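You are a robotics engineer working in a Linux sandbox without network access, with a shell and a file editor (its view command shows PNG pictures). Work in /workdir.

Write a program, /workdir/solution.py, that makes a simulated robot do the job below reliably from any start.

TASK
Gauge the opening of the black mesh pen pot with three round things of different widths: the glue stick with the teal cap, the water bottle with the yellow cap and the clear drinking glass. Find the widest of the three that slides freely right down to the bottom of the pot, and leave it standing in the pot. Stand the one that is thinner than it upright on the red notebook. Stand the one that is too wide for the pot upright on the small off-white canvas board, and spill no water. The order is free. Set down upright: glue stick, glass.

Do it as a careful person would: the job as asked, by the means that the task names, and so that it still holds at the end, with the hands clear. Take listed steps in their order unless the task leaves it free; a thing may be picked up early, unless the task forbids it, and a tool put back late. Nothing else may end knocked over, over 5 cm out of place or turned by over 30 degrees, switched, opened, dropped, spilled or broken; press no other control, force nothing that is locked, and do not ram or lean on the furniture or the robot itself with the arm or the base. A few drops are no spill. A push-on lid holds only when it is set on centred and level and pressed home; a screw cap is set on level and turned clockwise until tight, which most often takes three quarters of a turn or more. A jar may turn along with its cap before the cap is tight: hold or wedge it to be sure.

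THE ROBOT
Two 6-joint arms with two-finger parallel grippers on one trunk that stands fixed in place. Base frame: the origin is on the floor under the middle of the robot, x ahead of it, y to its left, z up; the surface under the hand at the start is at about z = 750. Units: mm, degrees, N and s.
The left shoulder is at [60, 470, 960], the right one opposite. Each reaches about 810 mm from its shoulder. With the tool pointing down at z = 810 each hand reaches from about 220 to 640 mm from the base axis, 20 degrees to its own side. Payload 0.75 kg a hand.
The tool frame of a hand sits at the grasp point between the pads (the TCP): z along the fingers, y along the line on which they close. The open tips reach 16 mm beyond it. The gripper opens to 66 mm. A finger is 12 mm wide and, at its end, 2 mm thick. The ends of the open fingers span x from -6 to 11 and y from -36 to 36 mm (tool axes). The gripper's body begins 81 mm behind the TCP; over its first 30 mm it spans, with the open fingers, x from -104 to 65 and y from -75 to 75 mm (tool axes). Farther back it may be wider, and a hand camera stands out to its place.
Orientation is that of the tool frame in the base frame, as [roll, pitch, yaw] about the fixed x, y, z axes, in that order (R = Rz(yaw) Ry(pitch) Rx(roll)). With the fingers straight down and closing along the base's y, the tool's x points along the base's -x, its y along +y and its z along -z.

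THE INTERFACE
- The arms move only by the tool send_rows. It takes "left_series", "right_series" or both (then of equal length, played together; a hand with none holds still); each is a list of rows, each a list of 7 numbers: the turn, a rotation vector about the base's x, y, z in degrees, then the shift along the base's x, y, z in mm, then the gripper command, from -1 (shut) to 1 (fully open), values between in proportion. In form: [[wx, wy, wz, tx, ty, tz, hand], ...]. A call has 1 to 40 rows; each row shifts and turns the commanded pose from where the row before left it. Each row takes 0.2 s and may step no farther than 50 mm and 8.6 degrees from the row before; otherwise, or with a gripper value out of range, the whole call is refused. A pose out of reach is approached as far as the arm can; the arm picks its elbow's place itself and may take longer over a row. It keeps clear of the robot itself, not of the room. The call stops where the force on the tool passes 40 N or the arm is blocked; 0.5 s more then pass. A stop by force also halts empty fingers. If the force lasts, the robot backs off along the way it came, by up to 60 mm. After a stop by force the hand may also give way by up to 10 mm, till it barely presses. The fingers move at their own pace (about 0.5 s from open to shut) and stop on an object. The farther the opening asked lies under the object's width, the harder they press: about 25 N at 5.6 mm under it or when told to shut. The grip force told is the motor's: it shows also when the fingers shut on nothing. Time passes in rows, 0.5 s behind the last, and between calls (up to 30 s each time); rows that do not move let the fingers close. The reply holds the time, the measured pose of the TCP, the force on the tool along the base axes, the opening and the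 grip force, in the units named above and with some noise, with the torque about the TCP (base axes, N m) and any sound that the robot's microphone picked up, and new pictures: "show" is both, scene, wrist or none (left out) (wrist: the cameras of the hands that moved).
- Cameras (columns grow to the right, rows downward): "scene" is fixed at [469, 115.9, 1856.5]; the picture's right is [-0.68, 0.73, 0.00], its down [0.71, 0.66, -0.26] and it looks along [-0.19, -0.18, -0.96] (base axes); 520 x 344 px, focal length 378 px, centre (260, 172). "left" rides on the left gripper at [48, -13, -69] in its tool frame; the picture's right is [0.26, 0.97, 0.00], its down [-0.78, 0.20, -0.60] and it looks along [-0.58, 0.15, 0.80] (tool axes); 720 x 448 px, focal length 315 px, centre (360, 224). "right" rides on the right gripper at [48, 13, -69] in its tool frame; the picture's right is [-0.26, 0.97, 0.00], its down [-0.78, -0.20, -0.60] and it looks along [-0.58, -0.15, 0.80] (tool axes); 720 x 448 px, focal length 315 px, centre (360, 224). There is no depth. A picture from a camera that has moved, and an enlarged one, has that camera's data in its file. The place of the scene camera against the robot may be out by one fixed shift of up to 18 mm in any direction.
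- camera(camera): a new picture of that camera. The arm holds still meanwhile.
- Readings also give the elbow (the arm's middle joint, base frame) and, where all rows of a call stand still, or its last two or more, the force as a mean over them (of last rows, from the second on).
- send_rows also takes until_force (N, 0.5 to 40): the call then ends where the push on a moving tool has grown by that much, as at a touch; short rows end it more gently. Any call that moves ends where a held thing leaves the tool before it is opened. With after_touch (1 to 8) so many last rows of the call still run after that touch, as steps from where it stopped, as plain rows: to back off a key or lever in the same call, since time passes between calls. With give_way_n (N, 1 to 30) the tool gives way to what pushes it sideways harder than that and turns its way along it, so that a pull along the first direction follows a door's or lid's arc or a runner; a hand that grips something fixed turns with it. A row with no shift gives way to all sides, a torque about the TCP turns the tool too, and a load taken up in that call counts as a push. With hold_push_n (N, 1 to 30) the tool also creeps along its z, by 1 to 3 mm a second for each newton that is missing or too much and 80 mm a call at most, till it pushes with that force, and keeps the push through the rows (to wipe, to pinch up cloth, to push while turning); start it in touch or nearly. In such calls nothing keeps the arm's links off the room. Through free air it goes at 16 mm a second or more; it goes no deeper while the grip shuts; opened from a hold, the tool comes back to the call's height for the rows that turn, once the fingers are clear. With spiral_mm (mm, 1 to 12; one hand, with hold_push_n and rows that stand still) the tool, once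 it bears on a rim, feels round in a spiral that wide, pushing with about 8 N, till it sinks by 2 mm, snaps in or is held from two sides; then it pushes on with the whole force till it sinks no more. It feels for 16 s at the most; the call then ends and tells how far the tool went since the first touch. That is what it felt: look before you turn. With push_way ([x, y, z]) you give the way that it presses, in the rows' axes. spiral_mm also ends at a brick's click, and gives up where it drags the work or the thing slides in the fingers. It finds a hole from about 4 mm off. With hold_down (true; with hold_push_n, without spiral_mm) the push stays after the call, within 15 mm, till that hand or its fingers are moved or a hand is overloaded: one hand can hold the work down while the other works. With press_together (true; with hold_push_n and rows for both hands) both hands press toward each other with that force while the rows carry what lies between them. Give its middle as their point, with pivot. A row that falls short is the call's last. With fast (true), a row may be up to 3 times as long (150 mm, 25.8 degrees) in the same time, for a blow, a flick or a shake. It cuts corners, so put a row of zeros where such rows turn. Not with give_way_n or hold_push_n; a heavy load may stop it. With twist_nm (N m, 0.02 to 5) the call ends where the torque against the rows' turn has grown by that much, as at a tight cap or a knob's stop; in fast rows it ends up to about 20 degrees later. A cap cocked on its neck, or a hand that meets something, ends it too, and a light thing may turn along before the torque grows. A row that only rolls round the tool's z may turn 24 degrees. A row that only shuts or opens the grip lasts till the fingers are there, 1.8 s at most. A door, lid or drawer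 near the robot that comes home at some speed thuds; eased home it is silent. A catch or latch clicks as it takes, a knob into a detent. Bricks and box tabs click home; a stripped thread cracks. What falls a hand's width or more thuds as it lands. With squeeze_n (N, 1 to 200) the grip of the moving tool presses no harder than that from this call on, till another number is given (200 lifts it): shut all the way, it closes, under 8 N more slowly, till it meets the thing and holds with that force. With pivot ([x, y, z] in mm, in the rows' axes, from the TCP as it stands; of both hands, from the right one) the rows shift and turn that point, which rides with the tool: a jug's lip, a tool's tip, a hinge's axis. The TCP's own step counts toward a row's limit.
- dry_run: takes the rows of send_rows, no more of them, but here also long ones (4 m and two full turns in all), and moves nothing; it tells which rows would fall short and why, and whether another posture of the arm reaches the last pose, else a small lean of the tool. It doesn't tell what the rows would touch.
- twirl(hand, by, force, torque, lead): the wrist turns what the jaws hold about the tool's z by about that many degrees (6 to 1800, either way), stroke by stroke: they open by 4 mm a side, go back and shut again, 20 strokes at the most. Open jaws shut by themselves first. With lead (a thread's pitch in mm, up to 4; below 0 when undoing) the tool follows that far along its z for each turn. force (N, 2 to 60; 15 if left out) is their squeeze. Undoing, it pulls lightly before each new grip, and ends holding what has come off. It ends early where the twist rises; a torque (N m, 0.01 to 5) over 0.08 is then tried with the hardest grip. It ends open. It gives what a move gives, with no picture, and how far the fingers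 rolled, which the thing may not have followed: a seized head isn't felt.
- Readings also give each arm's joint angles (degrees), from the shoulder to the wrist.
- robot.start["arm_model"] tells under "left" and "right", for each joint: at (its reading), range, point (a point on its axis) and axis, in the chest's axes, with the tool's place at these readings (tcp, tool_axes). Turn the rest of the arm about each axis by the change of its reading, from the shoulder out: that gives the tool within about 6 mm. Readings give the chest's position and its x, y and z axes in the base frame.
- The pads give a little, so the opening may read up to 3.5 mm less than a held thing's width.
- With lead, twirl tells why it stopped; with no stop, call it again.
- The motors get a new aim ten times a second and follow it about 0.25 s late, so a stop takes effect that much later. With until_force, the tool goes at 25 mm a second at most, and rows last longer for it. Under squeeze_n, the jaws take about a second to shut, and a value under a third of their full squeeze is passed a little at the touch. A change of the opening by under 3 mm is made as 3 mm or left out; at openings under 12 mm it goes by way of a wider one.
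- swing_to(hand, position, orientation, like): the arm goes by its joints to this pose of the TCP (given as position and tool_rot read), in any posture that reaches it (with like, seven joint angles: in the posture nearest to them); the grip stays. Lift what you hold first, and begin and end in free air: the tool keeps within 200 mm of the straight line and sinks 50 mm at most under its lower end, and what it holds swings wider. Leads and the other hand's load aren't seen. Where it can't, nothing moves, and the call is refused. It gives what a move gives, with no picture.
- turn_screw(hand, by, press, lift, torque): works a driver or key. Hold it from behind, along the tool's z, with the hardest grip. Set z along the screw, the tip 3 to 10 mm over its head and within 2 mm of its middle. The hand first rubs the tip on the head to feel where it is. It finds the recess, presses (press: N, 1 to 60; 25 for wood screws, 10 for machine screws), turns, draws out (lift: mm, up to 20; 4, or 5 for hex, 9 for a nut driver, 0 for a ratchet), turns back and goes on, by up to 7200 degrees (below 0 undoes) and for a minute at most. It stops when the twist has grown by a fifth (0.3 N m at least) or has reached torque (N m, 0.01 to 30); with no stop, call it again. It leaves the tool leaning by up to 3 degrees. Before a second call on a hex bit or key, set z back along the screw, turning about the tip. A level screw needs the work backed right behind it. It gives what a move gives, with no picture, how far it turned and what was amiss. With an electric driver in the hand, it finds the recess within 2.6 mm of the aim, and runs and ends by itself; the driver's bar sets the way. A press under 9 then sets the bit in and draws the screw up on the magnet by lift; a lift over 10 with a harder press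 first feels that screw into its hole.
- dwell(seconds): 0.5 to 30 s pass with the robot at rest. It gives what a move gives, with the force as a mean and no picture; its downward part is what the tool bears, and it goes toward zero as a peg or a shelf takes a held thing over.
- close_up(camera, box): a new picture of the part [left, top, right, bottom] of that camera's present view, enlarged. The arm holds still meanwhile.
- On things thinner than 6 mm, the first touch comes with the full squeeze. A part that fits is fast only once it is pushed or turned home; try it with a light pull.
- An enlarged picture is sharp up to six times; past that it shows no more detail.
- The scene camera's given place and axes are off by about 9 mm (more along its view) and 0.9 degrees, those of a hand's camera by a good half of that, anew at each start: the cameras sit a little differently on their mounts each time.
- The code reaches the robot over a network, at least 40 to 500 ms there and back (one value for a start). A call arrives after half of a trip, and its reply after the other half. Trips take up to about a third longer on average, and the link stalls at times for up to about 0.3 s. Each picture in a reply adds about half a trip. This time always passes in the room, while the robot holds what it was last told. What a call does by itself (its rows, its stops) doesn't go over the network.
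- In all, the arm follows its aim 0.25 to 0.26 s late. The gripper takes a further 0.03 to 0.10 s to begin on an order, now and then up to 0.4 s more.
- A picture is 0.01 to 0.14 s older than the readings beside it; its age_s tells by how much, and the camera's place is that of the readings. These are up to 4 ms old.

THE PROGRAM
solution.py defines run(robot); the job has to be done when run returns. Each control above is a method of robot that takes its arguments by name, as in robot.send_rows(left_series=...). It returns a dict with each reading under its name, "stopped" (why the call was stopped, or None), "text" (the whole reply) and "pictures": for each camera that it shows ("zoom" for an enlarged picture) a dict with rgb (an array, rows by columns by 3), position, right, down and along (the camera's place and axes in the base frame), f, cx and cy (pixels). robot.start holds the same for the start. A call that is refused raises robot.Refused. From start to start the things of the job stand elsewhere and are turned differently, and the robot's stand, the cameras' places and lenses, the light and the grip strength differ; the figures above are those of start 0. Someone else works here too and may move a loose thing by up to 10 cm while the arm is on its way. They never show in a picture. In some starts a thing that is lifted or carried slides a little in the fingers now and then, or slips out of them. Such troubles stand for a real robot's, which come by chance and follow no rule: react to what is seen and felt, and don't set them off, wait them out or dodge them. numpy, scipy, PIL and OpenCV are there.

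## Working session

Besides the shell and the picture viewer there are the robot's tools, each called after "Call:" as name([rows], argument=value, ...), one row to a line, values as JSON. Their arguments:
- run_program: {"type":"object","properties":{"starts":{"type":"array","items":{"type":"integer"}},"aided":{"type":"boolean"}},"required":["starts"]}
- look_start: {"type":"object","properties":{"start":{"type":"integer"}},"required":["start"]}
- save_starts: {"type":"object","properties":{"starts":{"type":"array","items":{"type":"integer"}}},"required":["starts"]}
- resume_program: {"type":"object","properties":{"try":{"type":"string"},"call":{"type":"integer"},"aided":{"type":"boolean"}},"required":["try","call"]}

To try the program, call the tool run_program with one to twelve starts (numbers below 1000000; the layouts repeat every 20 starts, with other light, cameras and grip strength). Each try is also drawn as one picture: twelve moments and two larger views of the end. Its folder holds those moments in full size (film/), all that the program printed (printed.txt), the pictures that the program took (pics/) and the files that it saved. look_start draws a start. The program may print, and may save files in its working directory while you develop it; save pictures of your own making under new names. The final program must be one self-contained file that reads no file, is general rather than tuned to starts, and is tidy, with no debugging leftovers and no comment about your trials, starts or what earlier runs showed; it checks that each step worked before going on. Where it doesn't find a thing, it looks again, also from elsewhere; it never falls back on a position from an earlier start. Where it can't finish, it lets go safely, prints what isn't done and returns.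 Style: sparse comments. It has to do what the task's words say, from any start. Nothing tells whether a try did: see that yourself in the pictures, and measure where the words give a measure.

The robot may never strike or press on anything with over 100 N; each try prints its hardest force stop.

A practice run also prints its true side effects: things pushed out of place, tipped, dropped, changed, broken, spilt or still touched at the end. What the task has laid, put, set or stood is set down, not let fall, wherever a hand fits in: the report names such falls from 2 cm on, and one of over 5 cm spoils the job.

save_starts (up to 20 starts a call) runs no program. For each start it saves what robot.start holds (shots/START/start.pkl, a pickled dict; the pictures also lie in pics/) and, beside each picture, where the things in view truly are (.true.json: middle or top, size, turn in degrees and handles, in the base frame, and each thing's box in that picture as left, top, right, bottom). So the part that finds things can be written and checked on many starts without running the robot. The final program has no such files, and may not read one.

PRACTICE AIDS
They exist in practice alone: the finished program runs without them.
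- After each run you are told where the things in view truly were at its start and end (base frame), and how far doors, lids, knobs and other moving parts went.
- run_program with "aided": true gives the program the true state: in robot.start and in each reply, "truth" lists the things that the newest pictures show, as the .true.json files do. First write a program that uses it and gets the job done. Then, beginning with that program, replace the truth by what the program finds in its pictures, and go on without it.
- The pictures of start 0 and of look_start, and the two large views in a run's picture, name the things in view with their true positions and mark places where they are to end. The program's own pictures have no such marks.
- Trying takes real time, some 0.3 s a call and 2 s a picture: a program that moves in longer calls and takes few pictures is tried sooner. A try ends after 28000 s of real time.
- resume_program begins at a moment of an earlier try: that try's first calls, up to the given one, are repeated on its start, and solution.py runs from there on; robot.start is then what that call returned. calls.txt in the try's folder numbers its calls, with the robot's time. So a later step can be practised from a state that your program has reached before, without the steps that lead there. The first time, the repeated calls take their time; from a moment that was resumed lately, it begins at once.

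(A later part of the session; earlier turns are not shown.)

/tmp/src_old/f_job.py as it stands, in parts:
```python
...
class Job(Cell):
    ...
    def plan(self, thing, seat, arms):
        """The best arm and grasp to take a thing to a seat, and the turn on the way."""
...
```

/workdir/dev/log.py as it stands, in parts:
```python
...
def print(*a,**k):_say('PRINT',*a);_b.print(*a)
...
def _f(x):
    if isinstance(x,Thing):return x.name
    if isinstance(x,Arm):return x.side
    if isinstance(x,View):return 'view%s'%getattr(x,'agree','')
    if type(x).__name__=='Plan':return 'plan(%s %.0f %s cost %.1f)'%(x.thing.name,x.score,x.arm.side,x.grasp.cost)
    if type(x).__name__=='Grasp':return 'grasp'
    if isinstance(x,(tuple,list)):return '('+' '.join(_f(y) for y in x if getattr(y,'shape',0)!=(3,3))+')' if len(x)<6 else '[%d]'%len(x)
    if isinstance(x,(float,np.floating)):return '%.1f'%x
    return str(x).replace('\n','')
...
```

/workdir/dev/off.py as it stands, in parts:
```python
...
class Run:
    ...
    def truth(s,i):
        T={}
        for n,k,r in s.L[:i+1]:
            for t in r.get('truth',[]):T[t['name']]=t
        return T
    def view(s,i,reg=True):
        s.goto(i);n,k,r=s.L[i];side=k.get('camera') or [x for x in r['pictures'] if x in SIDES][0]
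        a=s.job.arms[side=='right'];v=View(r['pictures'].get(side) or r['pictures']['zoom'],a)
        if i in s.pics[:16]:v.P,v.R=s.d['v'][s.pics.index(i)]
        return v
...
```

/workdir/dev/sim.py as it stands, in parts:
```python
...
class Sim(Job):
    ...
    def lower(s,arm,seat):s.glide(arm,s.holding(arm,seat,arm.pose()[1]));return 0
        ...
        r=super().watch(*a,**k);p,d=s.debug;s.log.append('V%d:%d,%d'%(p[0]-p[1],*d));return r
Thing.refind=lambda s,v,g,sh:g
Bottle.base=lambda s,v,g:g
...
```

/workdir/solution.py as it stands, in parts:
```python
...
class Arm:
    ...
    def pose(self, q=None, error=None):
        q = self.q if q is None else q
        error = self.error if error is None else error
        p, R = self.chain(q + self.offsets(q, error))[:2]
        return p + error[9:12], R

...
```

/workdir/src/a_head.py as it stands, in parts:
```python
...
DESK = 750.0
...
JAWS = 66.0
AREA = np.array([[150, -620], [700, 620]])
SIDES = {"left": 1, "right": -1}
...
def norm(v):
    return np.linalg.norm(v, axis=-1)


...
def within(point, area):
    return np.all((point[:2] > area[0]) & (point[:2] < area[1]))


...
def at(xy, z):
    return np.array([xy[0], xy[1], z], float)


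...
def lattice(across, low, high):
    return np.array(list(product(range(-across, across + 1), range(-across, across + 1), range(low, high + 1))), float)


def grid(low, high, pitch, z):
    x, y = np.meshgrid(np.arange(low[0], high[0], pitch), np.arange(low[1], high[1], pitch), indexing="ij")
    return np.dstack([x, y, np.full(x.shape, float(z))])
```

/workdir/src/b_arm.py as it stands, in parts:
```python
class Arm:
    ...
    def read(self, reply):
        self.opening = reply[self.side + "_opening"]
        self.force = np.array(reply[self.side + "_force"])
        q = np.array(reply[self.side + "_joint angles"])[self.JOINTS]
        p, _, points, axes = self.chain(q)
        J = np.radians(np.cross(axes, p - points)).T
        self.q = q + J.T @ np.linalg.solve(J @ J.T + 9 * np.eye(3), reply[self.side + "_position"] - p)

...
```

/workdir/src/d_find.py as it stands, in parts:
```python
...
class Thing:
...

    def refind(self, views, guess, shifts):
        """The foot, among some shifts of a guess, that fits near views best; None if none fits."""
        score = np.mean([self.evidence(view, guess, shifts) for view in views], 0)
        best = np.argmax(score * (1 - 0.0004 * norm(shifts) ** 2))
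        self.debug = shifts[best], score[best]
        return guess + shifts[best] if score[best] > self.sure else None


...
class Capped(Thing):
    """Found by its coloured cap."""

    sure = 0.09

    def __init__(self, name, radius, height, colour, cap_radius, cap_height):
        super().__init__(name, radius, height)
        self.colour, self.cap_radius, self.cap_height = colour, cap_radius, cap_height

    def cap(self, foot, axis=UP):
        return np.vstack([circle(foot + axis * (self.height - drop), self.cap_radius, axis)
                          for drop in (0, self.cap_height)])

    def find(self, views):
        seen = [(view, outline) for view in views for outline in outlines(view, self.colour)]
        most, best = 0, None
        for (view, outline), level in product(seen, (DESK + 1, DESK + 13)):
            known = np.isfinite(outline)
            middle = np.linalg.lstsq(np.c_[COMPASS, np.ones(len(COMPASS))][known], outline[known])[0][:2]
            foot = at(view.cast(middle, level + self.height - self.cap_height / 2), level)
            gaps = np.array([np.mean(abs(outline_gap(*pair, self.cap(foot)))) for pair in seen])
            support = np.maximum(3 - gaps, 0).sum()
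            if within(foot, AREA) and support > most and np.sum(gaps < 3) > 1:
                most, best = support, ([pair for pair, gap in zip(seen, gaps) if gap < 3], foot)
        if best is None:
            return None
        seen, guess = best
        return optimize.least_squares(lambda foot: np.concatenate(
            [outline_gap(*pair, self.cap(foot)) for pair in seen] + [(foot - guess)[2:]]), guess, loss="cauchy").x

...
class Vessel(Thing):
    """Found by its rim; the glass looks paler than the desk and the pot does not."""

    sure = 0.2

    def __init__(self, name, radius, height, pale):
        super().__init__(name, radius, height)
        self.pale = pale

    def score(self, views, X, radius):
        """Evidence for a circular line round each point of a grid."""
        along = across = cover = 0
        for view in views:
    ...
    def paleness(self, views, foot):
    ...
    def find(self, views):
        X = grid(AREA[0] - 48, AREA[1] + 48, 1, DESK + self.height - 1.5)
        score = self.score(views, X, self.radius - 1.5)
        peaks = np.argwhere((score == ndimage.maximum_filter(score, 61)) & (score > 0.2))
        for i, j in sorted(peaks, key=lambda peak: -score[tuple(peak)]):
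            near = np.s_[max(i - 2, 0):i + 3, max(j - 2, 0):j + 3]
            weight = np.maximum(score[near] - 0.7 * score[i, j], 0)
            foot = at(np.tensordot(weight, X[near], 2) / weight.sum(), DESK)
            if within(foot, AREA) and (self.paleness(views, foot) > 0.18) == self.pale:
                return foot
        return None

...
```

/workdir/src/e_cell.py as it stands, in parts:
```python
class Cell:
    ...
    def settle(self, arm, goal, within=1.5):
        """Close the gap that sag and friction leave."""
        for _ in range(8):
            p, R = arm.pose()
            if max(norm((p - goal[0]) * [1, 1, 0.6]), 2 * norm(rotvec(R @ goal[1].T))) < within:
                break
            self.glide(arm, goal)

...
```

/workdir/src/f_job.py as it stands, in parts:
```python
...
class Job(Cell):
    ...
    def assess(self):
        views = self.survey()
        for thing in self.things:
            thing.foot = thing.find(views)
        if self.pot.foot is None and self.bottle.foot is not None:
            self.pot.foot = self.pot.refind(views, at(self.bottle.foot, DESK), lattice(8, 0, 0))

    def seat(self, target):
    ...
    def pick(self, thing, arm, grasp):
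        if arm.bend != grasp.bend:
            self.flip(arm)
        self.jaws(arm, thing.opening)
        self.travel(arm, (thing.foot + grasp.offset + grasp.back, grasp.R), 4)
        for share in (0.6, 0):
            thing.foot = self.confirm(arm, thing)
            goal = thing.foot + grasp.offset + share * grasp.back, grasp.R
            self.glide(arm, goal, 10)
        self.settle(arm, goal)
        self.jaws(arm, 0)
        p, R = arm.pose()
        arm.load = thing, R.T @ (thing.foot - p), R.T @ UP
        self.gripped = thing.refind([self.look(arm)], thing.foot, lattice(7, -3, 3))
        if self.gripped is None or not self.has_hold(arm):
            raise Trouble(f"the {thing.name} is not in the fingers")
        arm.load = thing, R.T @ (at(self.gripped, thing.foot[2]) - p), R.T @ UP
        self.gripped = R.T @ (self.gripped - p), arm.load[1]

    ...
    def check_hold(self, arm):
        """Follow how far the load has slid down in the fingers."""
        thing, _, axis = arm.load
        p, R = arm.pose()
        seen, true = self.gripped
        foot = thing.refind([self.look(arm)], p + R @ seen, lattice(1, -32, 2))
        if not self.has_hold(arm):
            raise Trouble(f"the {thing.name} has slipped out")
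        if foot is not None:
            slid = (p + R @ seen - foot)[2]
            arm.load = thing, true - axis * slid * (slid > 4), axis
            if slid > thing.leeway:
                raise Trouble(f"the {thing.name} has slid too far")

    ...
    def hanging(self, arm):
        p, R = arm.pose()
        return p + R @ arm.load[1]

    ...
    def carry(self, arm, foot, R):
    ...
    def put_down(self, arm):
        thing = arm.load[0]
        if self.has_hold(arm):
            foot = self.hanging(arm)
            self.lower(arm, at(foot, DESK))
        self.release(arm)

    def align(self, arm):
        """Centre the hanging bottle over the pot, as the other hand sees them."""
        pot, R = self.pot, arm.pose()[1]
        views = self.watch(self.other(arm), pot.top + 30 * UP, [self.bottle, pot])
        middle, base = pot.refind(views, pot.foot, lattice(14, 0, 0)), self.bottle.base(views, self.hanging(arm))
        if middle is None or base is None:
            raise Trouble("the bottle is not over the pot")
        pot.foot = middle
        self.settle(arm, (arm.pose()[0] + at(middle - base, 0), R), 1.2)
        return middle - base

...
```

Call:
run_program(starts=[0,3], aided=true)

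```text
start 0: the program ran to its end; ended at 835 s after 375 calls; force stops 0; side effects: water bottle is still touched; picture: runs/014_start0/film.png
truly, at the start (base frame, mm): glue stick middle [527.0, 86.0, 798.0], turned 151.0 degrees; notebook middle [434.0, 262.0, 756.0], turned 57.0 degrees; water bottle middle [551.0, -213.0, 856.0], turned -4.0 degrees; pen pot middle [412.0, -69.0, 799.0], turned -174.0 degrees; brush water glass middle [424.0, -257.0, 796.0], turned 7.0 degrees; small canvas board middle [380.0, -470.0, 751.0], turned -35.0 degrees; lid middle [551.0, -213.0, 960.0], turned -4.0 degrees
truly, at the end (base frame, mm): glue stick middle [439.0, 262.0, 811.0], turned 160.0 degrees; notebook middle [434.0, 262.0, 756.0], turned 57.0 degrees; water bottle middle [150.0, -61.0, 939.0], turned 45.0 degrees; pen pot middle [412.0, -69.0, 799.0], turned -174.0 degrees; brush water glass middle [382.0, -469.0, 799.0], turned -27.0 degrees; small canvas board middle [380.0, -470.0, 751.0], turned -35.0 degrees; lid middle [150.0, -61.0, 1043.0], turned 45.0 degrees
truly, parts that move: lamp shade turns from -50 (shut) to 50 (open) degrees: -0 at the start, -0 to -0 on the way, -0 at the end; watercolour box lid turns from 0 (shut) to 115 (open) degrees: 115 at the start, 115 to 115 on the way, 115 at the end
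Looking again: nothing that is left can be found and reached
Looking again: the bottle is not over the pot
Looking again: nothing that is left can be found and reached
Looking again: nothing that is left can be found and reached
Looking again: nothing that is left can be found and reached
Not done: water bottle

start 3: the program ran to its end; ended at 662 s after 336 calls; force stops 0; side effects: none; picture: runs/014_start3/film.png
truly, at the start (base frame, mm): glue stick middle [409.0, 149.0, 798.0], turned 41.0 degrees; notebook middle [428.0, 374.0, 756.0], turned -52.0 degrees; water bottle middle [409.0, -63.0, 856.0], turned -91.0 degrees; pen pot middle [456.0, 72.0, 799.0], turned -84.0 degrees; brush water glass middle [448.0, -194.0, 796.0], turned 5.0 degrees; small canvas board middle [366.0, -379.0, 751.0], turned 41.0 degrees; lid middle [409.0, -63.0, 960.0], turned -91.0 degrees; clear ruler middle [665.0, -71.0, 764.0], turned 92.0 degrees; art brush middle [615.0, 350.0, 755.0], turned -91.0 degrees
truly, at the end (base frame, mm): glue stick middle [432.0, 368.0, 811.0], turned 68.0 degrees; notebook middle [428.0, 374.0, 756.0], turned -52.0 degrees; water bottle middle [453.0, 70.0, 860.0], turned -78.0 degrees; pen pot middle [454.0, 73.0, 799.0], turned -84.0 degrees; brush water glass middle [369.0, -379.0, 799.0], turned -9.0 degrees; small canvas board middle [366.0, -379.0, 751.0], turned 41.0 degrees; lid middle [453.0, 70.0, 964.0], turned -78.0 degrees
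truly, parts that move: left table drawer slides from 0 (shut) to 320 (open) mm: 0 at the start, 0 to 0 on the way, 0 at the end; lamp shade turns from -50 (shut) to 50 (open) degrees: -0 at the start, -0 to -0 on the way, -0 at the end; right table drawer slides from 0 (shut) to 320 (open) mm: 0 at the start, 0 to 0 on the way, 0 at the end; watercolour box lid turns from 0 (shut) to 115 (open) degrees: 115 at the start, 115 to 115 on the way, 115 at the end; lamp arm turns from -25 (shut) to 45 (open) degrees: -0 at the start, -0 to -0 on the way, -0 at the end
Looking again: nothing that is left can be found and reached
Looking again: nothing that is left can be found and reached
Looking again: nothing that is left can be found and reached
Looking again: nothing that is left can be found and reached
Looking again: nothing that is left can be found and reached
Not done: water bottle
```

```bash
cd /workdir && cut -c1-190 runs/014_start0/out.txt | tr -s ' ' | grep -v check_hold | head -70; echo; cut -c1-190 runs/014_start3/out.txt | tr -s ' ' | sed -n '/choose.*bottle/,$p' | head -50
```

```text
 47 c24 assess -> stick [531.1 82.7 750. ] ottle [ 553.8 -216. 749.8] glass [ 426.1 -259.9 750. ] n pot [415. -71.2 750. ] ebook [442. 260. 750.] board [ 382. -472. 750.]
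 TRUE stick [527 86 750 0] book [434 262 750 0] bottle [ 551 -213 750 0] pot [412 -69 750 0] glass [ 424 -257 750 0] board [ 380 -470 750 0]
 47 c24 choose (glue stick glass water bottle) -> plan(glass 23 right cost 2.2) 
 83 c28 confirm right glass -> [ 424.1 -258.9 750. ] [-2. 1. 1.]0.36
 85 c30 confirm right glass -> [ 425.1 -258.9 750. ] [1. 0. 2.]0.37
 102 c39 settle -> err [-2.5 -0. -0.8] 0.2 calls 8
 103 c40 ~ glass [ 421 -259 750 2] MOVED 3
 103 c41 pick glass right grasp -> [-2. -3. 0.]0.22
 106 c42 ~ glass [ 421 -259 772 1] 
 111 c44 ~ glass [ 407 -329 775 1] 
 115 c46 ~ glass [ 396 -399 776 1] 
 119 c48 ~ glass [ 380 -467 777 2] 
 119 c49 settle -> err [-0.6 0.4 1.5] 0.5 calls 0
 119 c49 carry right [ 382. -472. 776.] [[-0.7 -0.7 0. ] [-0.7 0.7 -0. ] [ 0. -0.1 -1. ]] -> 
 122 c50 ~ glass [ 379 -468 768 1] 
 124 c51 ~ glass [ 380 -468 763 2] 
 125 c52 ~ glass [ 381 -468 758 2] 
 127 c53 ~ glass [ 379 -467 754 1] 
 129 c54 ~ glass [ 381 -468 752 2] 
 132 c56 lower right [ 382. -472. 753.] -> -1.1 
 134 c57 ~ glass [ 382 -469 753 0] 
 138 c58 release right -> 
 138 c58 deliver plan(glass 23 right cost 2.2) -> 
 195 c86 assess -> stick [531. 82.9 750.5] ottle [ 553.9 -216.5 749.8] glass [ 384.2 -473. 750. ] n pot [415. -72. 750.] ebook [442. 260. 750.] board [ 382. -472. 750.]
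 TRUE stick [527 86 750 0] book [434 262 750 0] bottle [ 551 -213 750 0] pot [412 -69 750 0] glass [ 382 -469 753 0] board [ 380 -470 750 0]
 195 c86 choose (glue stick water bottle) -> plan(glue stick 20 left cost 2.0) 
 211 c91 confirm left glue stick -> [530. 82.9 750.5] [-1. 0. 0.]0.37
 214 c93 confirm left glue stick -> [530. 82.9 750.5] [0. 0. 0.]0.37
 219 c95 settle -> err [-0.8 -1. 0.6] 0.2 calls 1
 220 c96 ~ stick [527 84 750 1] MOVED 2
 220 c97 pick glue stick left grasp -> [ 1. -3. -2.]0.32
 223 c98 ~ stick [525 84 777 1] 
 226 c100 ~ stick [527 85 783 1] 
 230 c102 ~ stick [498 143 788 1] 
 234 c104 ~ stick [467 204 789 1] 
 238 c106 ~ stick [438 262 788 1] 
 238 c107 settle -> err [ 0.6 -1.1 4.4] 0.7 calls 0
 238 c107 carry left [442. 260. 784.] [[-0.8 0.5 0.3] [ 0.5 0.9 -0.2] [-0.3 0. -0.9]] -> 
 240 c108 ~ stick [436 265 778 1] 
 242 c109 ~ stick [436 263 773 1] 
 244 c110 ~ stick [438 265 768 1] 
 245 c111 ~ stick [437 264 764 1] 
 249 c113 ~ stick [439 261 763 0] 
 249 c113 lower left [442. 260. 763.] -> 0.2 
 254 c115 release left -> 
 254 c115 deliver plan(glue stick 20 left cost 2.0) -> 
 316 c144 assess -> stick [444.2 259.1 761.9] ottle [ 553.9 -216.4 749.6] glass [ 385. -472.1 750. ] n pot [415. -72. 750.] ebook [442. 260. 750.] board [ 382. -472. 750.]
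 TRUE stick [439 261 763 0] book [434 262 750 0] bottle [ 551 -213 750 0] pot [412 -69 750 0] glass [ 382 -469 753 0] board [ 380 -470 750 0]
 316 c144 choose (water bottle) -> plan(water bottle 23 right cost 0.0) 
 332 c147 flip right -> 
 340 c151 confirm right water bottle -> [ 553.9 -211.4 749.6] [0. 5. 0.]0.22
 342 c153 confirm right water bottle -> [ 552.9 -212.4 749.6] [-1. -1. -1.]0.18
 348 c155 settle -> err [ 0.4 -0.7 -0.9] 0.2 calls 1
 349 c157 pick water bottle right grasp -> [ 2. -1. 1.]0.14
 354 c158 ~ bottle [ 552 -215 799 1] 
 358 c160 ~ bottle [ 552 -211 859 0] 
 360 c162 ~ bottle [ 552 -213 870 0] 
 364 c164 ~ bottle [ 502 -165 870 0] 
 368 c166 ~ bottle [ 458 -118 871 0] 
 373 c168 ~ bottle [409 -73 866 0] 
 373 c169 settle -> err [-1.6 -0.9 -2.3] 0.4 calls 0
 373 c169 carry right [415. -72. 870.] [[-0. -0.7 0.7] [-0. 0.7 0.7] [-1. 0. -0. ]] -> 
 380 c172 ~ bottle [408 -73 864 1] 
 384 c174 watch left [415. -72. 878.] (water bottle pen pot) -> (view view) 
 387 c175 ~ bottle [412 -66 869 1] 
 388 c176 ~ bottle [411 -69 862 1] 
 388 c176 settle -> err [-0. -0.1 -1.4] 0.4 calls 2
 388 c176 align right -> [ 4.3 4. -115.6] pot [-1. 1. 0.]0.21 base [-3. -1. 0.]0.75
 391 c178 ~ bottle [411 -69 851 1] 
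 393 c179 ~ bottle [411 -70 842 1] 

 42 c24 choose (glue stick glass water bottle) -> plan(glass 25 right cost 0.0) 
 72 c28 confirm right glass -> [ 443. -196.8 750. ] [-1. -1. 2.]0.38
 74 c30 confirm right glass -> [ 444. -196.8 750. ] [1. 0. 2.]0.33
 77 c31 settle -> err [ 0.2 -0.7 0.7] 0.1 calls 0
 78 c32 ~ glass [ 447 -197 749 2] MOVED 3
 78 c33 pick glass right grasp -> [-4. 1. 0.]0.35
 81 c34 ~ glass [ 445 -197 766 2] 
 81 c35 check_hold right -> o 2.9 foot [ 437. -196.8 767.2] [1. 1. 1.]0.36
 83 c36 ~ glass [ 448 -197 774 2] 
 83 c37 check_hold right -> o 2.9 foot [ 441.3 -196.4 775.2] [ 0. -1. 1.]0.35
 86 c38 ~ glass [ 427 -241 779 2] 
 86 c39 check_hold right -> o 2.9 foot [ 420.5 -240.1 779.5] [ 0. -1. 1.]0.36
 90 c40 ~ glass [ 409 -289 778 2] 
 90 c41 check_hold right -> o 2.9 foot [ 402.3 -287.5 778.8] [-1. -1. 0.]0.34
 93 c42 ~ glass [ 389 -333 778 2] 
 93 c43 check_hold right -> o 2.9 foot [ 381.9 -331.4 778.9] [-1. 1. 0.]0.34
 97 c44 ~ glass [ 368 -382 777 2] 
 97 c45 check_hold right -> o 2.9 foot [ 361.8 -380.1 777.9] [-1. 1. 0.]0.34
 97 c45 settle -> err [-0.4 -0.3 1.9] 0.2 calls 0
 97 c45 carry right [ 362. -380. 776.] [[-1. -0.3 -0. ] [-0.3 1. 0.1] [ 0. 0.1 -1. ]] -> 
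 99 c46 ~ glass [ 368 -383 769 2] 
 101 c47 ~ glass [ 369 -381 763 2] 
 102 c48 ~ glass [ 368 -382 759 2] 
 104 c49 ~ glass [ 368 -382 755 2] 
 106 c50 ~ glass [ 370 -382 752 2] 
 109 c52 lower right [ 362. -380. 753.] -> -0.7 
 110 c53 ~ glass [ 369 -379 753 0] 
 114 c54 release right -> 
 114 c54 deliver plan(glass 25 right cost 0.0) -> 
 164 c82 assess -> stick [405. 147.8 751.1] ottle [405.4 -63.8 750.4] glass [ 368.7 -381.1 750. ] n pot [451.9 71. 750. ] ebook [426. 368. 750.] board [ 362. -380. 750.]
 TRUE stick [409 149 750 0] book [428 374 750 0] bottle [409 -63 750 0] pot [456 72 750 0] glass [ 369 -379 753 0] board [ 366 -379 750 0]
 164 c82 choose (glue stick water bottle) -> plan(glue stick 25 left cost 0.0) 
 176 c86 confirm left glue stick -> [404. 148.8 751.1] [-1. 1. 3.]0.30
 179 c88 confirm left glue stick -> [403. 149.8 751.1] [-1. 1. 3.]0.33
 183 c90 settle -> err [ 0.2 -0.3 -0.1] 0.3 calls 1
 184 c92 pick glue stick left grasp -> [ 1. -1. 1.]0.28
 187 c93 ~ stick [410 148 783 0] 
 187 c94 check_hold left -> o 23.4 foot [404.9 148.3 783.3] [0. 0. 0.]0.29
 190 c95 ~ stick [414 205 783 1] 
 190 c96 check_hold left -> o 23.4 foot [409.2 205.5 784.1] [ 0. -1. 0.]0.32
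 194 c97 ~ stick [420 256 784 0] 
 194 c98 check_hold left -> o 23.4 foot [414.4 256.2 785.1] [0. 0. 0.]0.32
 197 c99 ~ stick [428 312 784 0] 
 197 c100 check_hold left -> o 23.4 foot [422.1 312.4 785. ] [0. 0. 1.]0.30
 200 c101 ~ stick [431 369 783 0] 
 200 c102 check_hold left -> o 23.4 foot [425.5 368.2 784.6] [ 0. -1. 1.]0.26
 200 c102 settle -> err [-0.6 0. 0.6] 0.3 calls 0
 200 c102 carry left [426. 368. 784.] [[-1. 0.3 0. ] [ 0.3 1. 0. ] [ 0. 0. -1. ]] -> 
 202 c103 ~ stick [430 370 775 1] 
 204 c104 ~ stick [432 369 772 0] 
```

View /workdir/runs/014_start0/film.png

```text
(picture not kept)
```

```bash
cd /workdir && for s in 0 3; do cut -c1-190 runs/014_start$s/out.txt | tr -s ' ' | sed -n '/pick water/,$p' | grep -v "~\|TRUE" | head -24 | cut -c1-150; done; cat > dev/t10.py <<'E'
exec(open('/workdir/dev/off.py').read())
ims=[]
for path in sys.argv[1:]:
    r=Run(path);j=r.job
    for name,n,args in r.d['ev']:
        if name!='assess':continue
        V=[r.view(i) for i in [i for i in r.pics if i<=n][-16:]];T=r.truth(n)
        X=grid(AREA[0]-48,AREA[1]+48,1,DESK+96.5);o='%s c%d'%(path[5:],n)
        for t in (j.pot,j.glass):
            X=grid(AREA[0]-48,AREA[1]+48,1,DESK+t.height-1.5);score=t.score(V,X,38.5)
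            peaks=sorted(np.argwhere((score==ndimage.maximum_filter(score,61))&(score>0.12)),key=lambda p:-score[tuple(p)])[:4]
            o+='\n   '+t.name[:3]+' '+' | '.join('%s %.2f p%.2f'%(X[tuple(p)][:2].astype(int),score[tuple(p)],t.paleness(V,at(X[tuple(p)],DESK))) for p in peaks)
        print(o,'   true',T['pen pot']['centre'][:2],T['brush water glass']['centre'][:2])
        if n>220:break
E
python3 dev/t10.py runs/014_start0 runs/014_start3
```

```text
 349 c157 pick water bottle right grasp -> [ 2. -1. 1.]0.14
 354 c159 check_hold right -> o 27.7 foot [ 554.1 -216.6 799.5] [ 1. 1. -2.]0.08
 358 c161 check_hold right -> o 27.7 foot [ 555.5 -212.3 859.3] [1. 0. 0.]0.12
 360 c163 check_hold right -> o 27.7 foot [ 556.3 -215.1 870. ] [0. 1. 1.]0.13
 364 c165 check_hold right -> o 27.7 foot [ 506.2 -166. 870.6] [1. 1. 1.]0.13
 368 c167 check_hold right -> o 27.7 foot [ 462.9 -118.4 872.6] [0. 0. 1.]0.14
 373 c169 check_hold right -> o 27.7 foot [413.4 -74.1 867.7] [-1. 1. -1.]0.10
 373 c169 settle -> err [-1.6 -0.9 -2.3] 0.4 calls 0
 373 c169 carry right [415. -72. 870.] [[-0. -0.7 0.7] [-0. 0.7 0.7] [-1. 0. -0. ]] -> 
 384 c174 watch left [415. -72. 878.] (water bottle pen pot) -> (view view) 
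 388 c176 settle -> err [-0. -0.1 -1.4] 0.4 calls 2
 388 c176 align right -> [ 4.3 4. -115.6] pot [-1. 1. 0.]0.21 base [-3. -1. 0.]0.75
 388 c177 check_hold right -> o 27.7 foot [417.6 -70.1 864.2] [-1. 1. -1.]0.08
 417 c192 lower right [417.6 -70.1 754. ] -> 1.0 
 423 c194 release right -> 
 423 c194 deliver plan(water bottle 23 right cost 0.0) -> 
 441 c198 flip right -> 
 488 c223 assess -> stick [444. 259.1 761.7] ottle [417.3 -71.7 753.6] glass [ 384.1 -473. 750. ] n pot None ebook [442. 260. 750.] board [ 382. -472.
 488 c223 choose TROUBLE nothing that is left can be found and reached
 488 c223 PRINT Looking again: nothing that is left can be found and reached
 547 c250 assess -> stick [444. 259.1 762. ] ottle [417. -71.7 753.7] glass [ 385. -473. 750.] n pot [150.2 -64.1 750. ] ebook [442. 260. 750.] board 
 547 c250 choose (water bottle) -> plan(water bottle 24 right cost 0.0) 
 564 c253 flip right -> 
 574 c258 confirm right water bottle -> [417. -65.7 753.7] [0. 6. 2.]0.24
 299 c151 pick water bottle left grasp -> [ 1. -1. 3.]0.15
 303 c153 check_hold left -> o 27.4 foot [406.2 -62. 785.5] [-1. 0. -6.]0.11
 307 c155 check_hold left -> o 27.4 foot [409.9 -67.9 851.8] [ 0. 0. -1.]0.16
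 309 c157 check_hold left -> o 27.4 foot [409.1 -66.2 869.5] [1. 0. 0.]0.16
 312 c159 check_hold left -> o 27.4 foot [424.6 -18.8 872.2] [0. 0. 1.]0.17
 315 c161 check_hold left -> o 27.4 foot [435.2 23.1 873.1] [1. 1. 0.]0.12
 318 c163 check_hold left -> o 27.4 foot [452.2 71.8 871.9] [0. 1. 0.]0.16
 318 c163 settle -> err [0.3 0.8 1.9] 0.4 calls 0
 318 c163 carry left [451.1 70.2 870. ] [[-0. 0.7 0.7] [ 0. 0.7 -0.7] [-1. 0. -0. ]] -> 
 333 c169 watch right [451.1 70.2 878. ] (water bottle pen pot) -> (view view) 
 344 c177 settle -> err [-0.7 0.1 2.9] 0.2 calls 8
 344 c177 align left -> [ -0.3 -4.2 -123.2] pot [-1. 1. 0.]0.27 base [-2. 2. -1.]0.74
 344 c178 check_hold left -> o 27.4 foot [451.1 69. 877.1] [0. 1. 1.]0.16
 376 c196 lower left [451.1 69. 754. ] -> 0.2 
 381 c198 release left -> 
 381 c198 deliver plan(water bottle 22 left cost 0.0) -> 
 400 c203 flip left -> 
 443 c228 assess -> stick [428. 367.1 761.9] ottle [449.2 69.3 753.9] glass [ 368.8 -381. 750. ] n pot [198.2 451.6 750. ] ebook [426. 368. 750.] boar
 443 c228 choose TROUBLE nothing that is left can be found and reached
 443 c228 PRINT Looking again: nothing that is left can be found and reached
 494 c254 assess -> stick [427.8 367.2 762.1] ottle [449.3 69.4 753.8] glass [ 368.9 -381.1 750. ] n pot [198.6 448.9 750. ] ebook [426. 368. 750.] bo
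 494 c254 choose TROUBLE nothing that is left can be found and reached
 494 c254 PRINT Looking again: nothing that is left can be found and reached
 547 c281 assess -> stick [428. 367.2 762. ] ottle [449.2 69.2 753.9] glass [ 366. -381.1 750. ] n pot [196.8 450.9 750. ] ebook [426. 368. 750.] boar
014_start0 c24
   pen [415 -71] 0.54 p-0.18 | [ 426 -260] 0.38 p0.33 | [149  78] 0.26 pnan | [ 197 -463] 0.23 p0.23
   gla [ 426 -260] 0.48 p0.33 | [417 -70] 0.37 p-0.19 | [147  77] 0.31 pnan | [ 146 -101] 0.23 pnan    true [412.0, -69.0] [424.0, -257.0]
014_start0 c86
   pen [415 -72] 0.54 p-0.18 | [ 384 -469] 0.52 p0.74 | [147  91] 0.28 pnan | [ 190 -454] 0.23 p0.80
   gla [ 384 -473] 0.51 p0.74 | [417 -70] 0.38 p-0.19 | [135  77] 0.31 pnan | [113   3] 0.24 pnan    true [412.0, -69.0] [382.0, -469.0]
014_start0 c144
   pen [415 -72] 0.53 p-0.16 | [ 387 -468] 0.52 p0.75 | [148  93] 0.29 pnan | [117   0] 0.24 pnan
   gla [ 385 -472] 0.51 p0.73 | [417 -70] 0.38 p-0.18 | [135  77] 0.30 pnan | [112   0] 0.23 pnan    true [412.0, -69.0] [382.0, -469.0]
014_start0 c223
   pen [ 383 -469] 0.51 p0.73 | [415 -74] 0.34 p0.32 | [136  74] 0.31 pnan | [ 192 -453] 0.23 p0.94
   gla [ 384 -473] 0.50 p0.73 | [420 -70] 0.33 p0.31 | [124  99] 0.24 pnan | [ 191 -454] 0.23 p0.95    true [412.0, -69.0] [382.0, -469.0]
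014_start3 c24
   pen [452  72] 0.51 p-0.06 | [ 442 -197] 0.29 p0.34 | [180 449] 0.24 p-0.21 | [ 192 -473] 0.23 p0.24
   gla [454  69] 0.37 p-0.06 | [ 444 -196] 0.36 p0.34 | [178 453] 0.24 p-0.24 | [674 576] 0.23 p0.40    true [456.0, 72.0] [448.0, -194.0]
014_start3 c82
   pen [452  71] 0.51 p-0.05 | [ 366 -377] 0.48 p0.72 | [139  75] 0.31 pnan | [198 451] 0.22 p0.09
   gla [ 369 -381] 0.51 p0.71 | [454  72] 0.39 p-0.05 | [139  75] 0.29 pnan | [198 451] 0.26 p0.09    true [456.0, 72.0] [369.0, -379.0]
014_start3 c140
   pen [451  70] 0.51 p-0.09 | [ 366 -378] 0.47 p0.70 | [141  80] 0.30 pnan | [122  13] 0.23 pnan
   gla [ 369 -381] 0.50 p0.71 | [454  72] 0.39 p-0.07 | [140  80] 0.29 pnan | [200 455] 0.28 p0.17    true [456.0, 72.0] [369.0, -379.0]
014_start3 c228
   pen [ 366 -377] 0.48 p0.71 | [449  73] 0.36 p0.38 | [140  74] 0.29 pnan | [143 -81] 0.23 pnan
   gla [ 369 -381] 0.51 p0.72 | [452  73] 0.35 p0.40 | [140  74] 0.27 pnan | [142 -80] 0.24 pnan    true [454.0, 73.0] [369.0, -379.0]
```

```bash
cd /workdir && python3 - <<'E'
p='src/a_head.py';s=open(p).read()
s=s.replace("AREA = np.array([[150, -620], [700, 620]])","AREA = np.array([[215, -600], [690, 600]])")
open(p,'w').write(s)
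p='src/d_find.py';s=open(p).read()
s=s.replace("def refind(self, views, guess, shifts):","def refind(self, views, guess, shifts, demand=1.0):")
s=s.replace("if score[best] > self.sure else None","if score[best] > demand * self.sure else None")
s=s.replace("sure = 0.09","sure = 0.115").replace("sure = 0.2\n","sure = 0.25\n")
s=s.replace('''    def find(self, views):
        X = grid(AREA[0] - 48''','''    def find(self, views, taken=None):
        X = grid(AREA[0] - 48''')
s=s.replace("(score > 0.2))","(score > self.sure))")
s=s.replace('''            if within(foot, AREA) and (self.paleness(views, foot) > 0.18) == self.pale:
                return foot''','''            if taken is not None and norm((foot - taken)[:2]) < 30:
                if not self.pale and norm((foot - taken)[:2]) < 12:
                    return foot
            elif within(foot, AREA) and (self.paleness(views, foot) > 0.15) == self.pale:
                return foot''')
s=s.replace('''"""Found by its rim; the glass looks paler than the desk and the pot does not."""''','''"""Found by its rim. The glass looks paler than the desk; the pot does not, or has the bottle in it."""''')
open(p,'w').write(s)
p='src/f_job.py';s=open(p).read()
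s=s.replace('''        for thing in self.things:
            thing.foot = thing.find(views)
        if self.pot.foot is None and self.bottle.foot is not None:
            self.pot.foot = self.pot.refind(views, at(self.bottle.foot, DESK), lattice(8, 0, 0))
''','''        for thing in (self.stick, self.bottle, self.notebook, self.board):
            thing.foot = thing.find(views)
        for vessel in (self.glass, self.pot):
            vessel.foot = vessel.find(views, self.bottle.foot)
''')
s=s.replace("thing.foot, lattice(7, -3, 3))","thing.foot, lattice(7, -3, 3), 0.4)")
s=s.replace("p + R @ seen, lattice(1, -32, 2))","p + R @ seen, lattice(1, -32, 2), 0.4)")
s=s.replace("pot.refind(views, pot.foot, lattice(14, 0, 0)), self","pot.refind(views, pot.foot, lattice(14, 0, 0), 0.5), self")
s=s.replace('''            foot = self.hanging(arm)
            self.lower(arm, at(foot, DESK))
''','''            self.carry(arm, at(thing.foot, self.hanging(arm)[2]), self.plan.grasp.R)
            self.lower(arm, thing.foot)
''')
s=s.replace("for _ in range(8):\n            try:","for _ in range(7):\n            try:")
open(p,'w').write(s)
p='src/e_cell.py';s=open(p).read()
s=s.replace("[1, 1, 0.6]","[1, 1, 0.4]").replace('''        for _ in range(8):
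            p, R = arm.pose()''','''        for _ in range(6):
            p, R = arm.pose()''')
open(p,'w').write(s)
p='dev/sim.py';s=open(p).read()
s=s.replace("lambda s,v,g,sh:g","lambda s,v,g,*a:g")
open(p,'w').write(s)
p='dev/log.py';s=open(p).read()
s=s.replace("if isinstance(x,(tuple,list)):","if getattr(x,'shape',0)==(3,3):return ''\n    if isinstance(x,(tuple,list)):")
open(p,'w').write(s)
E
cat > dev/sum.sh <<'E'
#!/bin/bash
# short digest of runs: dev/sum.sh 012
for d in /workdir/runs/$1_start*; do echo "== ${d##*/}"; grep -E "MOVED ([6-9]|[0-9][0-9])|STOPPED|PRINT|Error|check_hold.* -[12][0-9]\.\]|${2:-align}" $d/out.txt | cut -c1-170 | tr -s ' '; done
E
cat src/*.py dev/log.py > solution.py
```

```text
(no output)
```

Call:
run_program(starts=[12,13,15,16,18,19], aided=true)

```text
start 12: the program ran to its end; ended at 467 s after 214 calls; force stops 0; side effects: none; picture: runs/015_start12/film.png
truly, at the start (base frame, mm): glue stick middle [337.0, 85.0, 798.0], turned -58.0 degrees; notebook middle [407.0, 369.0, 756.0], turned 20.0 degrees; water bottle middle [475.0, -235.0, 856.0], turned -136.0 degrees; pen pot middle [423.0, -5.0, 799.0], turned -29.0 degrees; brush water glass middle [328.0, -229.0, 796.0], turned 40.0 degrees; small canvas board middle [396.0, -378.0, 751.0], turned -131.0 degrees; lid middle [475.0, -235.0, 960.0], turned -136.0 degrees; clear ruler middle [615.0, -121.0, 764.0], turned 92.0 degrees; short yellow pencil middle [626.0, -101.0, 768.0], turned 71.0 degrees; white eraser middle [580.0, -355.0, 756.0], turned -65.0 degrees; drawing of the hut middle [655.0, -100.0, 763.0], its own corners [[760.0, -248.0, 763.0], [760.0, 49.0, 763.0], [550.0, 48.0, 763.0], [550.0, -249.0, 763.0]], 100%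 lying open; green writing pad middle [660.0, -102.0, 761.0], turned 93.0 degrees; blue lap board middle [668.0, -101.0, 755.0], turned 91.0 degrees; green soft lead pencil middle [545.0, -500.0, 754.0], turned 86.0 degrees
truly, at the end (base frame, mm): glue stick middle [414.0, 370.0, 811.0], turned -19.0 degrees; notebook middle [407.0, 369.0, 756.0], turned 20.0 degrees; water bottle middle [421.0, -8.0, 860.0], turned -114.0 degrees; pen pot middle [422.0, -6.0, 799.0], turned -29.0 degrees; brush water glass middle [402.0, -375.0, 799.0], turned 16.0 degrees; small canvas board middle [396.0, -378.0, 751.0], turned -131.0 degrees; lid middle [421.0, -8.0, 964.0], turned -114.0 degrees; clear ruler middle [615.0, -121.0, 764.0], turned 92.0 degrees; short yellow pencil middle [626.0, -101.0, 768.0], turned 71.0 degrees; drawing of the hut middle [655.0, -100.0, 763.0], its own corners [[760.0, -248.0, 763.0], [760.0, 49.0, 763.0], [550.0, 48.0, 763.0], [550.0, -249.0, 763.0]], 100% lying open; green writing pad middle [660.0, -102.0, 761.0], turned 93.0 degrees; blue lap board middle [668.0, -101.0, 755.0], turned 91.0 degrees; white eraser middle [580.0, -355.0, 756.0], turned -65.0 degrees; art brush middle [565.0, 300.0, 755.0], turned -91.0 degrees; art brush middle [605.0, 300.0, 755.0], turned -88.0 degrees
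truly, parts that move: left table drawer slides from 0 (shut) to 320 (open) mm: 0 at the start, 0 to 0 on the way, 0 at the end; watercolour box lid turns from 0 (shut) to 115 (open) degrees: 115 at the start, 115 to 115 on the way, 115 at the end; right table drawer slides from 0 (shut) to 320 (open) mm: 0 at the start, 0 to 0 on the way, 0 at the end; lamp shade turns from -50 (shut) to 50 (open) degrees: -0 at the start, -0 to -0 on the way, -0 at the end

start 13: the program ran to its end; ended at 573 s after 270 calls; force stops 0; side effects: none; picture: runs/015_start13/film.png
truly, at the start (base frame, mm): glue stick middle [377.0, 129.0, 798.0], turned -98.0 degrees; notebook middle [365.0, 348.0, 756.0], turned 67.0 degrees; water bottle middle [427.0, -131.0, 856.0], turned -20.0 degrees; pen pot middle [475.0, 61.0, 799.0], turned -18.0 degrees; brush water glass middle [326.0, -80.0, 796.0], turned -76.0 degrees; small canvas board middle [431.0, -445.0, 751.0], turned -161.0 degrees; lid middle [427.0, -131.0, 960.0], turned -20.0 degrees; art brush middle [565.0, 350.0, 755.0], turned -91.0 degrees; white eraser middle [580.0, -305.0, 756.0], turned -65.0 degrees; art brush middle [605.0, 350.0, 755.0], turned -88.0 degrees; clear ruler middle [615.0, -71.0, 764.0], turned 92.0 degrees; short yellow pencil middle [626.0, -51.0, 768.0], turned 71.0 degrees
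truly, at the end (base frame, mm): glue stick middle [371.0, 351.0, 811.0], turned -72.0 degrees; notebook middle [365.0, 348.0, 756.0], turned 67.0 degrees; water bottle middle [470.0, 56.0, 860.0], turned -10.0 degrees; pen pot middle [472.0, 56.0, 799.0], turned -17.0 degrees; brush water glass middle [432.0, -441.0, 799.0], turned -130.0 degrees; small canvas board middle [431.0, -445.0, 751.0], turned -161.0 degrees; lid middle [470.0, 56.0, 964.0], turned -10.0 degrees; clear ruler middle [615.0, -71.0, 764.0], turned 92.0 degrees; short yellow pencil middle [626.0, -51.0, 768.0], turned 71.0 degrees; white eraser middle [580.0, -305.0, 756.0], turned -65.0 degrees; drawing of the hut middle [655.0, -50.0, 763.0], its own corners [[760.0, -198.0, 763.0], [760.0, 99.0, 763.0], [550.0, 98.0, 763.0], [550.0, -199.0, 763.0]], 100% lying open; green writing pad middle [660.0, -52.0, 761.0], turned 93.0 degrees; art brush middle [565.0, 350.0, 755.0], turned -91.0 degrees; blue lap board middle [668.0, -51.0, 755.0], turned 91.0 degrees; art brush middle [605.0, 350.0, 755.0], turned -88.0 degrees
truly, parts that move: watercolour box lid turns from 0 (shut) to 115 (open) degrees: 115 at the start, 115 to 115 on the way, 115 at the end; lamp shade turns from -50 (shut) to 50 (open) degrees: -0 at the start, -0 to -0 on the way, -0 at the end; lamp arm turns from -25 (shut) to 45 (open) degrees: -0 at the start, -0 to -0 on the way, -0 at the end

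start 15: the program ran to its end; ended at 688 s after 311 calls; force stops 3, the hardest at 40 N; side effects: none; picture: runs/015_start15/film.png
truly, at the start (base frame, mm): glue stick middle [529.0, 125.0, 798.0], turned 124.0 degrees; notebook middle [441.0, 451.0, 756.0], turned 122.0 degrees; water bottle middle [425.0, -25.0, 856.0], turned -64.0 degrees; pen pot middle [371.0, 106.0, 799.0], turned -70.0 degrees; brush water glass middle [377.0, -164.0, 796.0], turned 104.0 degrees; small canvas board middle [459.0, -337.0, 751.0], turned 61.0 degrees; lid middle [425.0, -25.0, 960.0], turned -64.0 degrees; clear ruler middle [665.0, -21.0, 764.0], turned 92.0 degrees; white eraser middle [630.0, -255.0, 756.0], turned -65.0 degrees; short yellow pencil middle [676.0, -1.0, 768.0], turned 71.0 degrees
truly, at the end (base frame, mm): glue stick middle [442.0, 445.0, 811.0], turned 157.0 degrees; notebook middle [441.0, 451.0, 756.0], turned 122.0 degrees; water bottle middle [448.0, 103.0, 860.0], turned -51.0 degrees; pen pot middle [448.0, 107.0, 799.0], turned -67.0 degrees; brush water glass middle [456.0, -336.0, 799.0], turned 80.0 degrees; small canvas board middle [459.0, -337.0, 751.0], turned 61.0 degrees; lid middle [448.0, 103.0, 964.0], turned -51.0 degrees; white eraser middle [630.0, -255.0, 756.0], turned -65.0 degrees; clear ruler middle [665.0, -21.0, 764.0], turned 92.0 degrees; short yellow pencil middle [676.0, -1.0, 768.0], turned 71.0 degrees; green soft lead pencil middle [595.0, -400.0, 754.0], turned 86.0 degrees
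truly, parts that move: shavings drawer slides from 0 (shut) to 50 (open) mm: 0 at the start, 0 to 0 on the way, 0 at the end; watercolour box lid turns from 0 (shut) to 115 (open) degrees: 115 at the start, 115 to 115 on the way, 115 at the end; lamp shade turns from -50 (shut) to 50 (open) degrees: -0 at the start, -0 to -0 on the way, -0 at the end; lamp arm turns from -25 (shut) to 45 (open) degrees: -0 at the start, -0 to -0 on the way, -0 at the end
Looking again: a move was stopped (stopped in row 5 (left hand): the force on the tool passed its limit at 40 N (the readings are from after the stop); the commanded pose is now the measured one)
Looking again: a move was stopped (stopped in row 5 (left hand): the force on the tool passed its limit at 40 N (the readings are from after the stop); the commanded pose is now the measured one)
Looking again: a move was stopped (stopped in row 5 (left hand): the force on the tool passed its limit at 40 N (the readings are from after the stop); the commanded pose is now the measured one)

start 16: the program ran to its end; ended at 516 s after 238 calls; force stops 0; side effects: none; picture: runs/015_start16/film.png
truly, at the start (base frame, mm): glue stick middle [568.0, 78.0, 798.0], turned 70.0 degrees; notebook middle [402.0, 271.0, 756.0], turned -30.0 degrees; water bottle middle [422.0, -90.0, 856.0], turned 86.0 degrees; pen pot middle [413.0, 55.0, 799.0], turned -155.0 degrees; brush water glass middle [425.0, -279.0, 796.0], turned -11.0 degrees; small canvas board middle [396.0, -430.0, 751.0], turned -32.0 degrees; lid middle [422.0, -90.0, 960.0], turned 86.0 degrees; art brush middle [615.0, 300.0, 755.0], turned -91.0 degrees
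truly, at the end (base frame, mm): glue stick middle [404.0, 267.0, 811.0], turned 71.0 degrees; notebook middle [402.0, 271.0, 756.0], turned -30.0 degrees; water bottle middle [410.0, 52.0, 860.0], turned 92.0 degrees; pen pot middle [409.0, 54.0, 799.0], turned -155.0 degrees; brush water glass middle [395.0, -426.0, 799.0], turned -25.0 degrees; small canvas board middle [395.0, -429.0, 751.0], turned -31.0 degrees; lid middle [410.0, 52.0, 964.0], turned 92.0 degrees; clear ruler middle [665.0, -121.0, 764.0], turned 92.0 degrees; short yellow pencil middle [676.0, -101.0, 768.0], turned 71.0 degrees; drawing of the hut middle [705.0, -100.0, 763.0], its own corners [[810.0, -249.0, 763.0], [810.0, 48.0, 763.0], [600.0, 48.0, 763.0], [600.0, -249.0, 763.0]], 100% lying open; green writing pad middle [710.0, -103.0, 761.0], turned 93.0 degrees; white eraser middle [630.0, -355.0, 756.0], turned -65.0 degrees; blue lap board middle [718.0, -101.0, 755.0], turned 91.0 degrees
truly, parts that move: shavings drawer slides from 0 (shut) to 50 (open) mm: 0 at the start, 0 to 0 on the way, 0 at the end; watercolour box lid turns from 0 (shut) to 115 (open) degrees: 115 at the start, 115 to 115 on the way, 115 at the end; lamp shade turns from -50 (shut) to 50 (open) degrees: -0 at the start, -0 to -0 on the way, -0 at the end

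start 18: the program ran to its end; ended at 498 s after 236 calls; force stops 0; side effects: none; picture: runs/015_start18/film.png
truly, at the start (base frame, mm): glue stick middle [372.0, 171.0, 798.0], turned -115.0 degrees; notebook middle [361.0, 439.0, 756.0], turned 12.0 degrees; water bottle middle [340.0, -35.0, 856.0], turned 20.0 degrees; pen pot middle [329.0, 76.0, 799.0], turned 162.0 degrees; brush water glass middle [417.0, -149.0, 796.0], turned -88.0 degrees; small canvas board middle [396.0, -344.0, 751.0], turned 153.0 degrees; lid middle [340.0, -35.0, 960.0], turned 20.0 degrees; lamp shade middle [634.0, 42.0, 1272.0], turned to -0.0 degrees (shut -50.0, open 50.0); art brush middle [515.0, 400.0, 755.0], turned -91.0 degrees; clear ruler middle [565.0, -21.0, 764.0], turned 92.0 degrees; short yellow pencil middle [576.0, -1.0, 768.0], turned 71.0 degrees; white eraser middle [530.0, -255.0, 756.0], turned -65.0 degrees
truly, at the end (base frame, mm): glue stick middle [368.0, 441.0, 811.0], turned -76.0 degrees; notebook middle [361.0, 439.0, 756.0], turned 12.0 degrees; water bottle middle [327.0, 80.0, 860.0], turned 24.0 degrees; pen pot middle [329.0, 79.0, 799.0], turned 162.0 degrees; brush water glass middle [385.0, -345.0, 799.0], turned -111.0 degrees; small canvas board middle [396.0, -344.0, 751.0], turned 153.0 degrees; lid middle [327.0, 80.0, 964.0], turned 24.0 degrees; white eraser middle [530.0, -255.0, 756.0], turned -65.0 degrees; lamp shade middle [634.0, 42.0, 1272.0], turned to -0.0 degrees (shut -50.0, open 50.0); clear ruler middle [565.0, -21.0, 764.0], turned 92.0 degrees; short yellow pencil middle [576.0, -1.0, 768.0], turned 71.0 degrees; art brush middle [515.0, 400.0, 755.0], turned -91.0 degrees;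 drawing of the hut middle [605.0, 0.0, 763.0], its own corners [[710.0, -149.0, 763.0], [710.0, 148.0, 763.0], [500.0, 148.0, 763.0], [500.0, -149.0, 763.0]], 100% lying open; green writing pad middle [610.0, -2.0, 761.0], turned 93.0 degrees; blue lap board middle [618.0, -1.0, 755.0], turned 91.0 degrees; green soft lead pencil middle [495.0, -400.0, 754.0], turned 86.0 degrees
truly, parts that move: lamp shade turns from -50 (shut) to 50 (open) degrees: -0 at the start, -0 to -0 on the way, -0 at the end; lamp arm turns from -25 (shut) to 45 (open) degrees: -0 at the start, -0 to -0 on the way, -0 at the end; watercolour box lid turns from 0 (shut) to 115 (open) degrees: 115 at the start, 115 to 115 on the way, 115 at the end; shavings drawer slides from 0 (shut) to 50 (open) mm: 0 at the start, 0 to 0 on the way, 0 at the end

start 19: the program ran to its end; ended at 449 s after 214 calls; force stops 0; side effects: none; picture: runs/015_start19/film.png
truly, at the start (base frame, mm): glue stick middle [353.0, 119.0, 798.0], turned -142.0 degrees; notebook middle [370.0, 269.0, 756.0], turned 71.0 degrees; water bottle middle [391.0, -114.0, 856.0], turned 177.0 degrees; pen pot middle [420.0, 33.0, 799.0], turned -178.0 degrees; brush water glass middle [462.0, -246.0, 796.0], turned -122.0 degrees; small canvas board middle [309.0, -319.0, 751.0], turned -102.0 degrees; lid middle [391.0, -114.0, 960.0], turned 177.0 degrees; art brush middle [565.0, 300.0, 755.0], turned -91.0 degrees; art brush middle [605.0, 300.0, 755.0], turned -88.0 degrees
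truly, at the end (base frame, mm): glue stick middle [374.0, 271.0, 811.0], turned -125.0 degrees; notebook middle [370.0, 269.0, 756.0], turned 71.0 degrees; water bottle middle [415.0, 42.0, 860.0], turned -177.0 degrees; pen pot middle [416.0, 38.0, 799.0], turned -179.0 degrees; brush water glass middle [298.0, -316.0, 799.0], turned -124.0 degrees; small canvas board middle [309.0, -319.0, 751.0], turned -102.0 degrees; lid middle [415.0, 42.0, 964.0], turned -177.0 degrees; clear ruler middle [615.0, -121.0, 764.0], turned 92.0 degrees; short yellow pencil middle [626.0, -101.0, 768.0], turned 71.0 degrees; drawing of the hut middle [655.0, -100.0, 763.0], its own corners [[760.0, -249.0, 763.0], [760.0, 48.0, 763.0], [550.0, 48.0, 763.0], [550.0, -249.0, 763.0]], 100% lying open; green writing pad middle [660.0, -102.0, 761.0], turned 93.0 degrees; blue lap board middle [668.0, -101.0, 755.0], turned 91.0 degrees; white eraser middle [580.0, -355.0, 756.0], turned -65.0 degrees; art brush middle [565.0, 300.0, 755.0], turned -91.0 degrees; art brush middle [605.0, 300.0, 755.0], turned -88.0 degrees
truly, parts that move: watercolour box lid turns from 0 (shut) to 115 (open) degrees: 115 at the start, 115 to 115 on the way, 115 at the end; lamp shade turns from -50 (shut) to 50 (open) degrees: -0 at the start, -0 to -0 on the way, -0 at the end
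```

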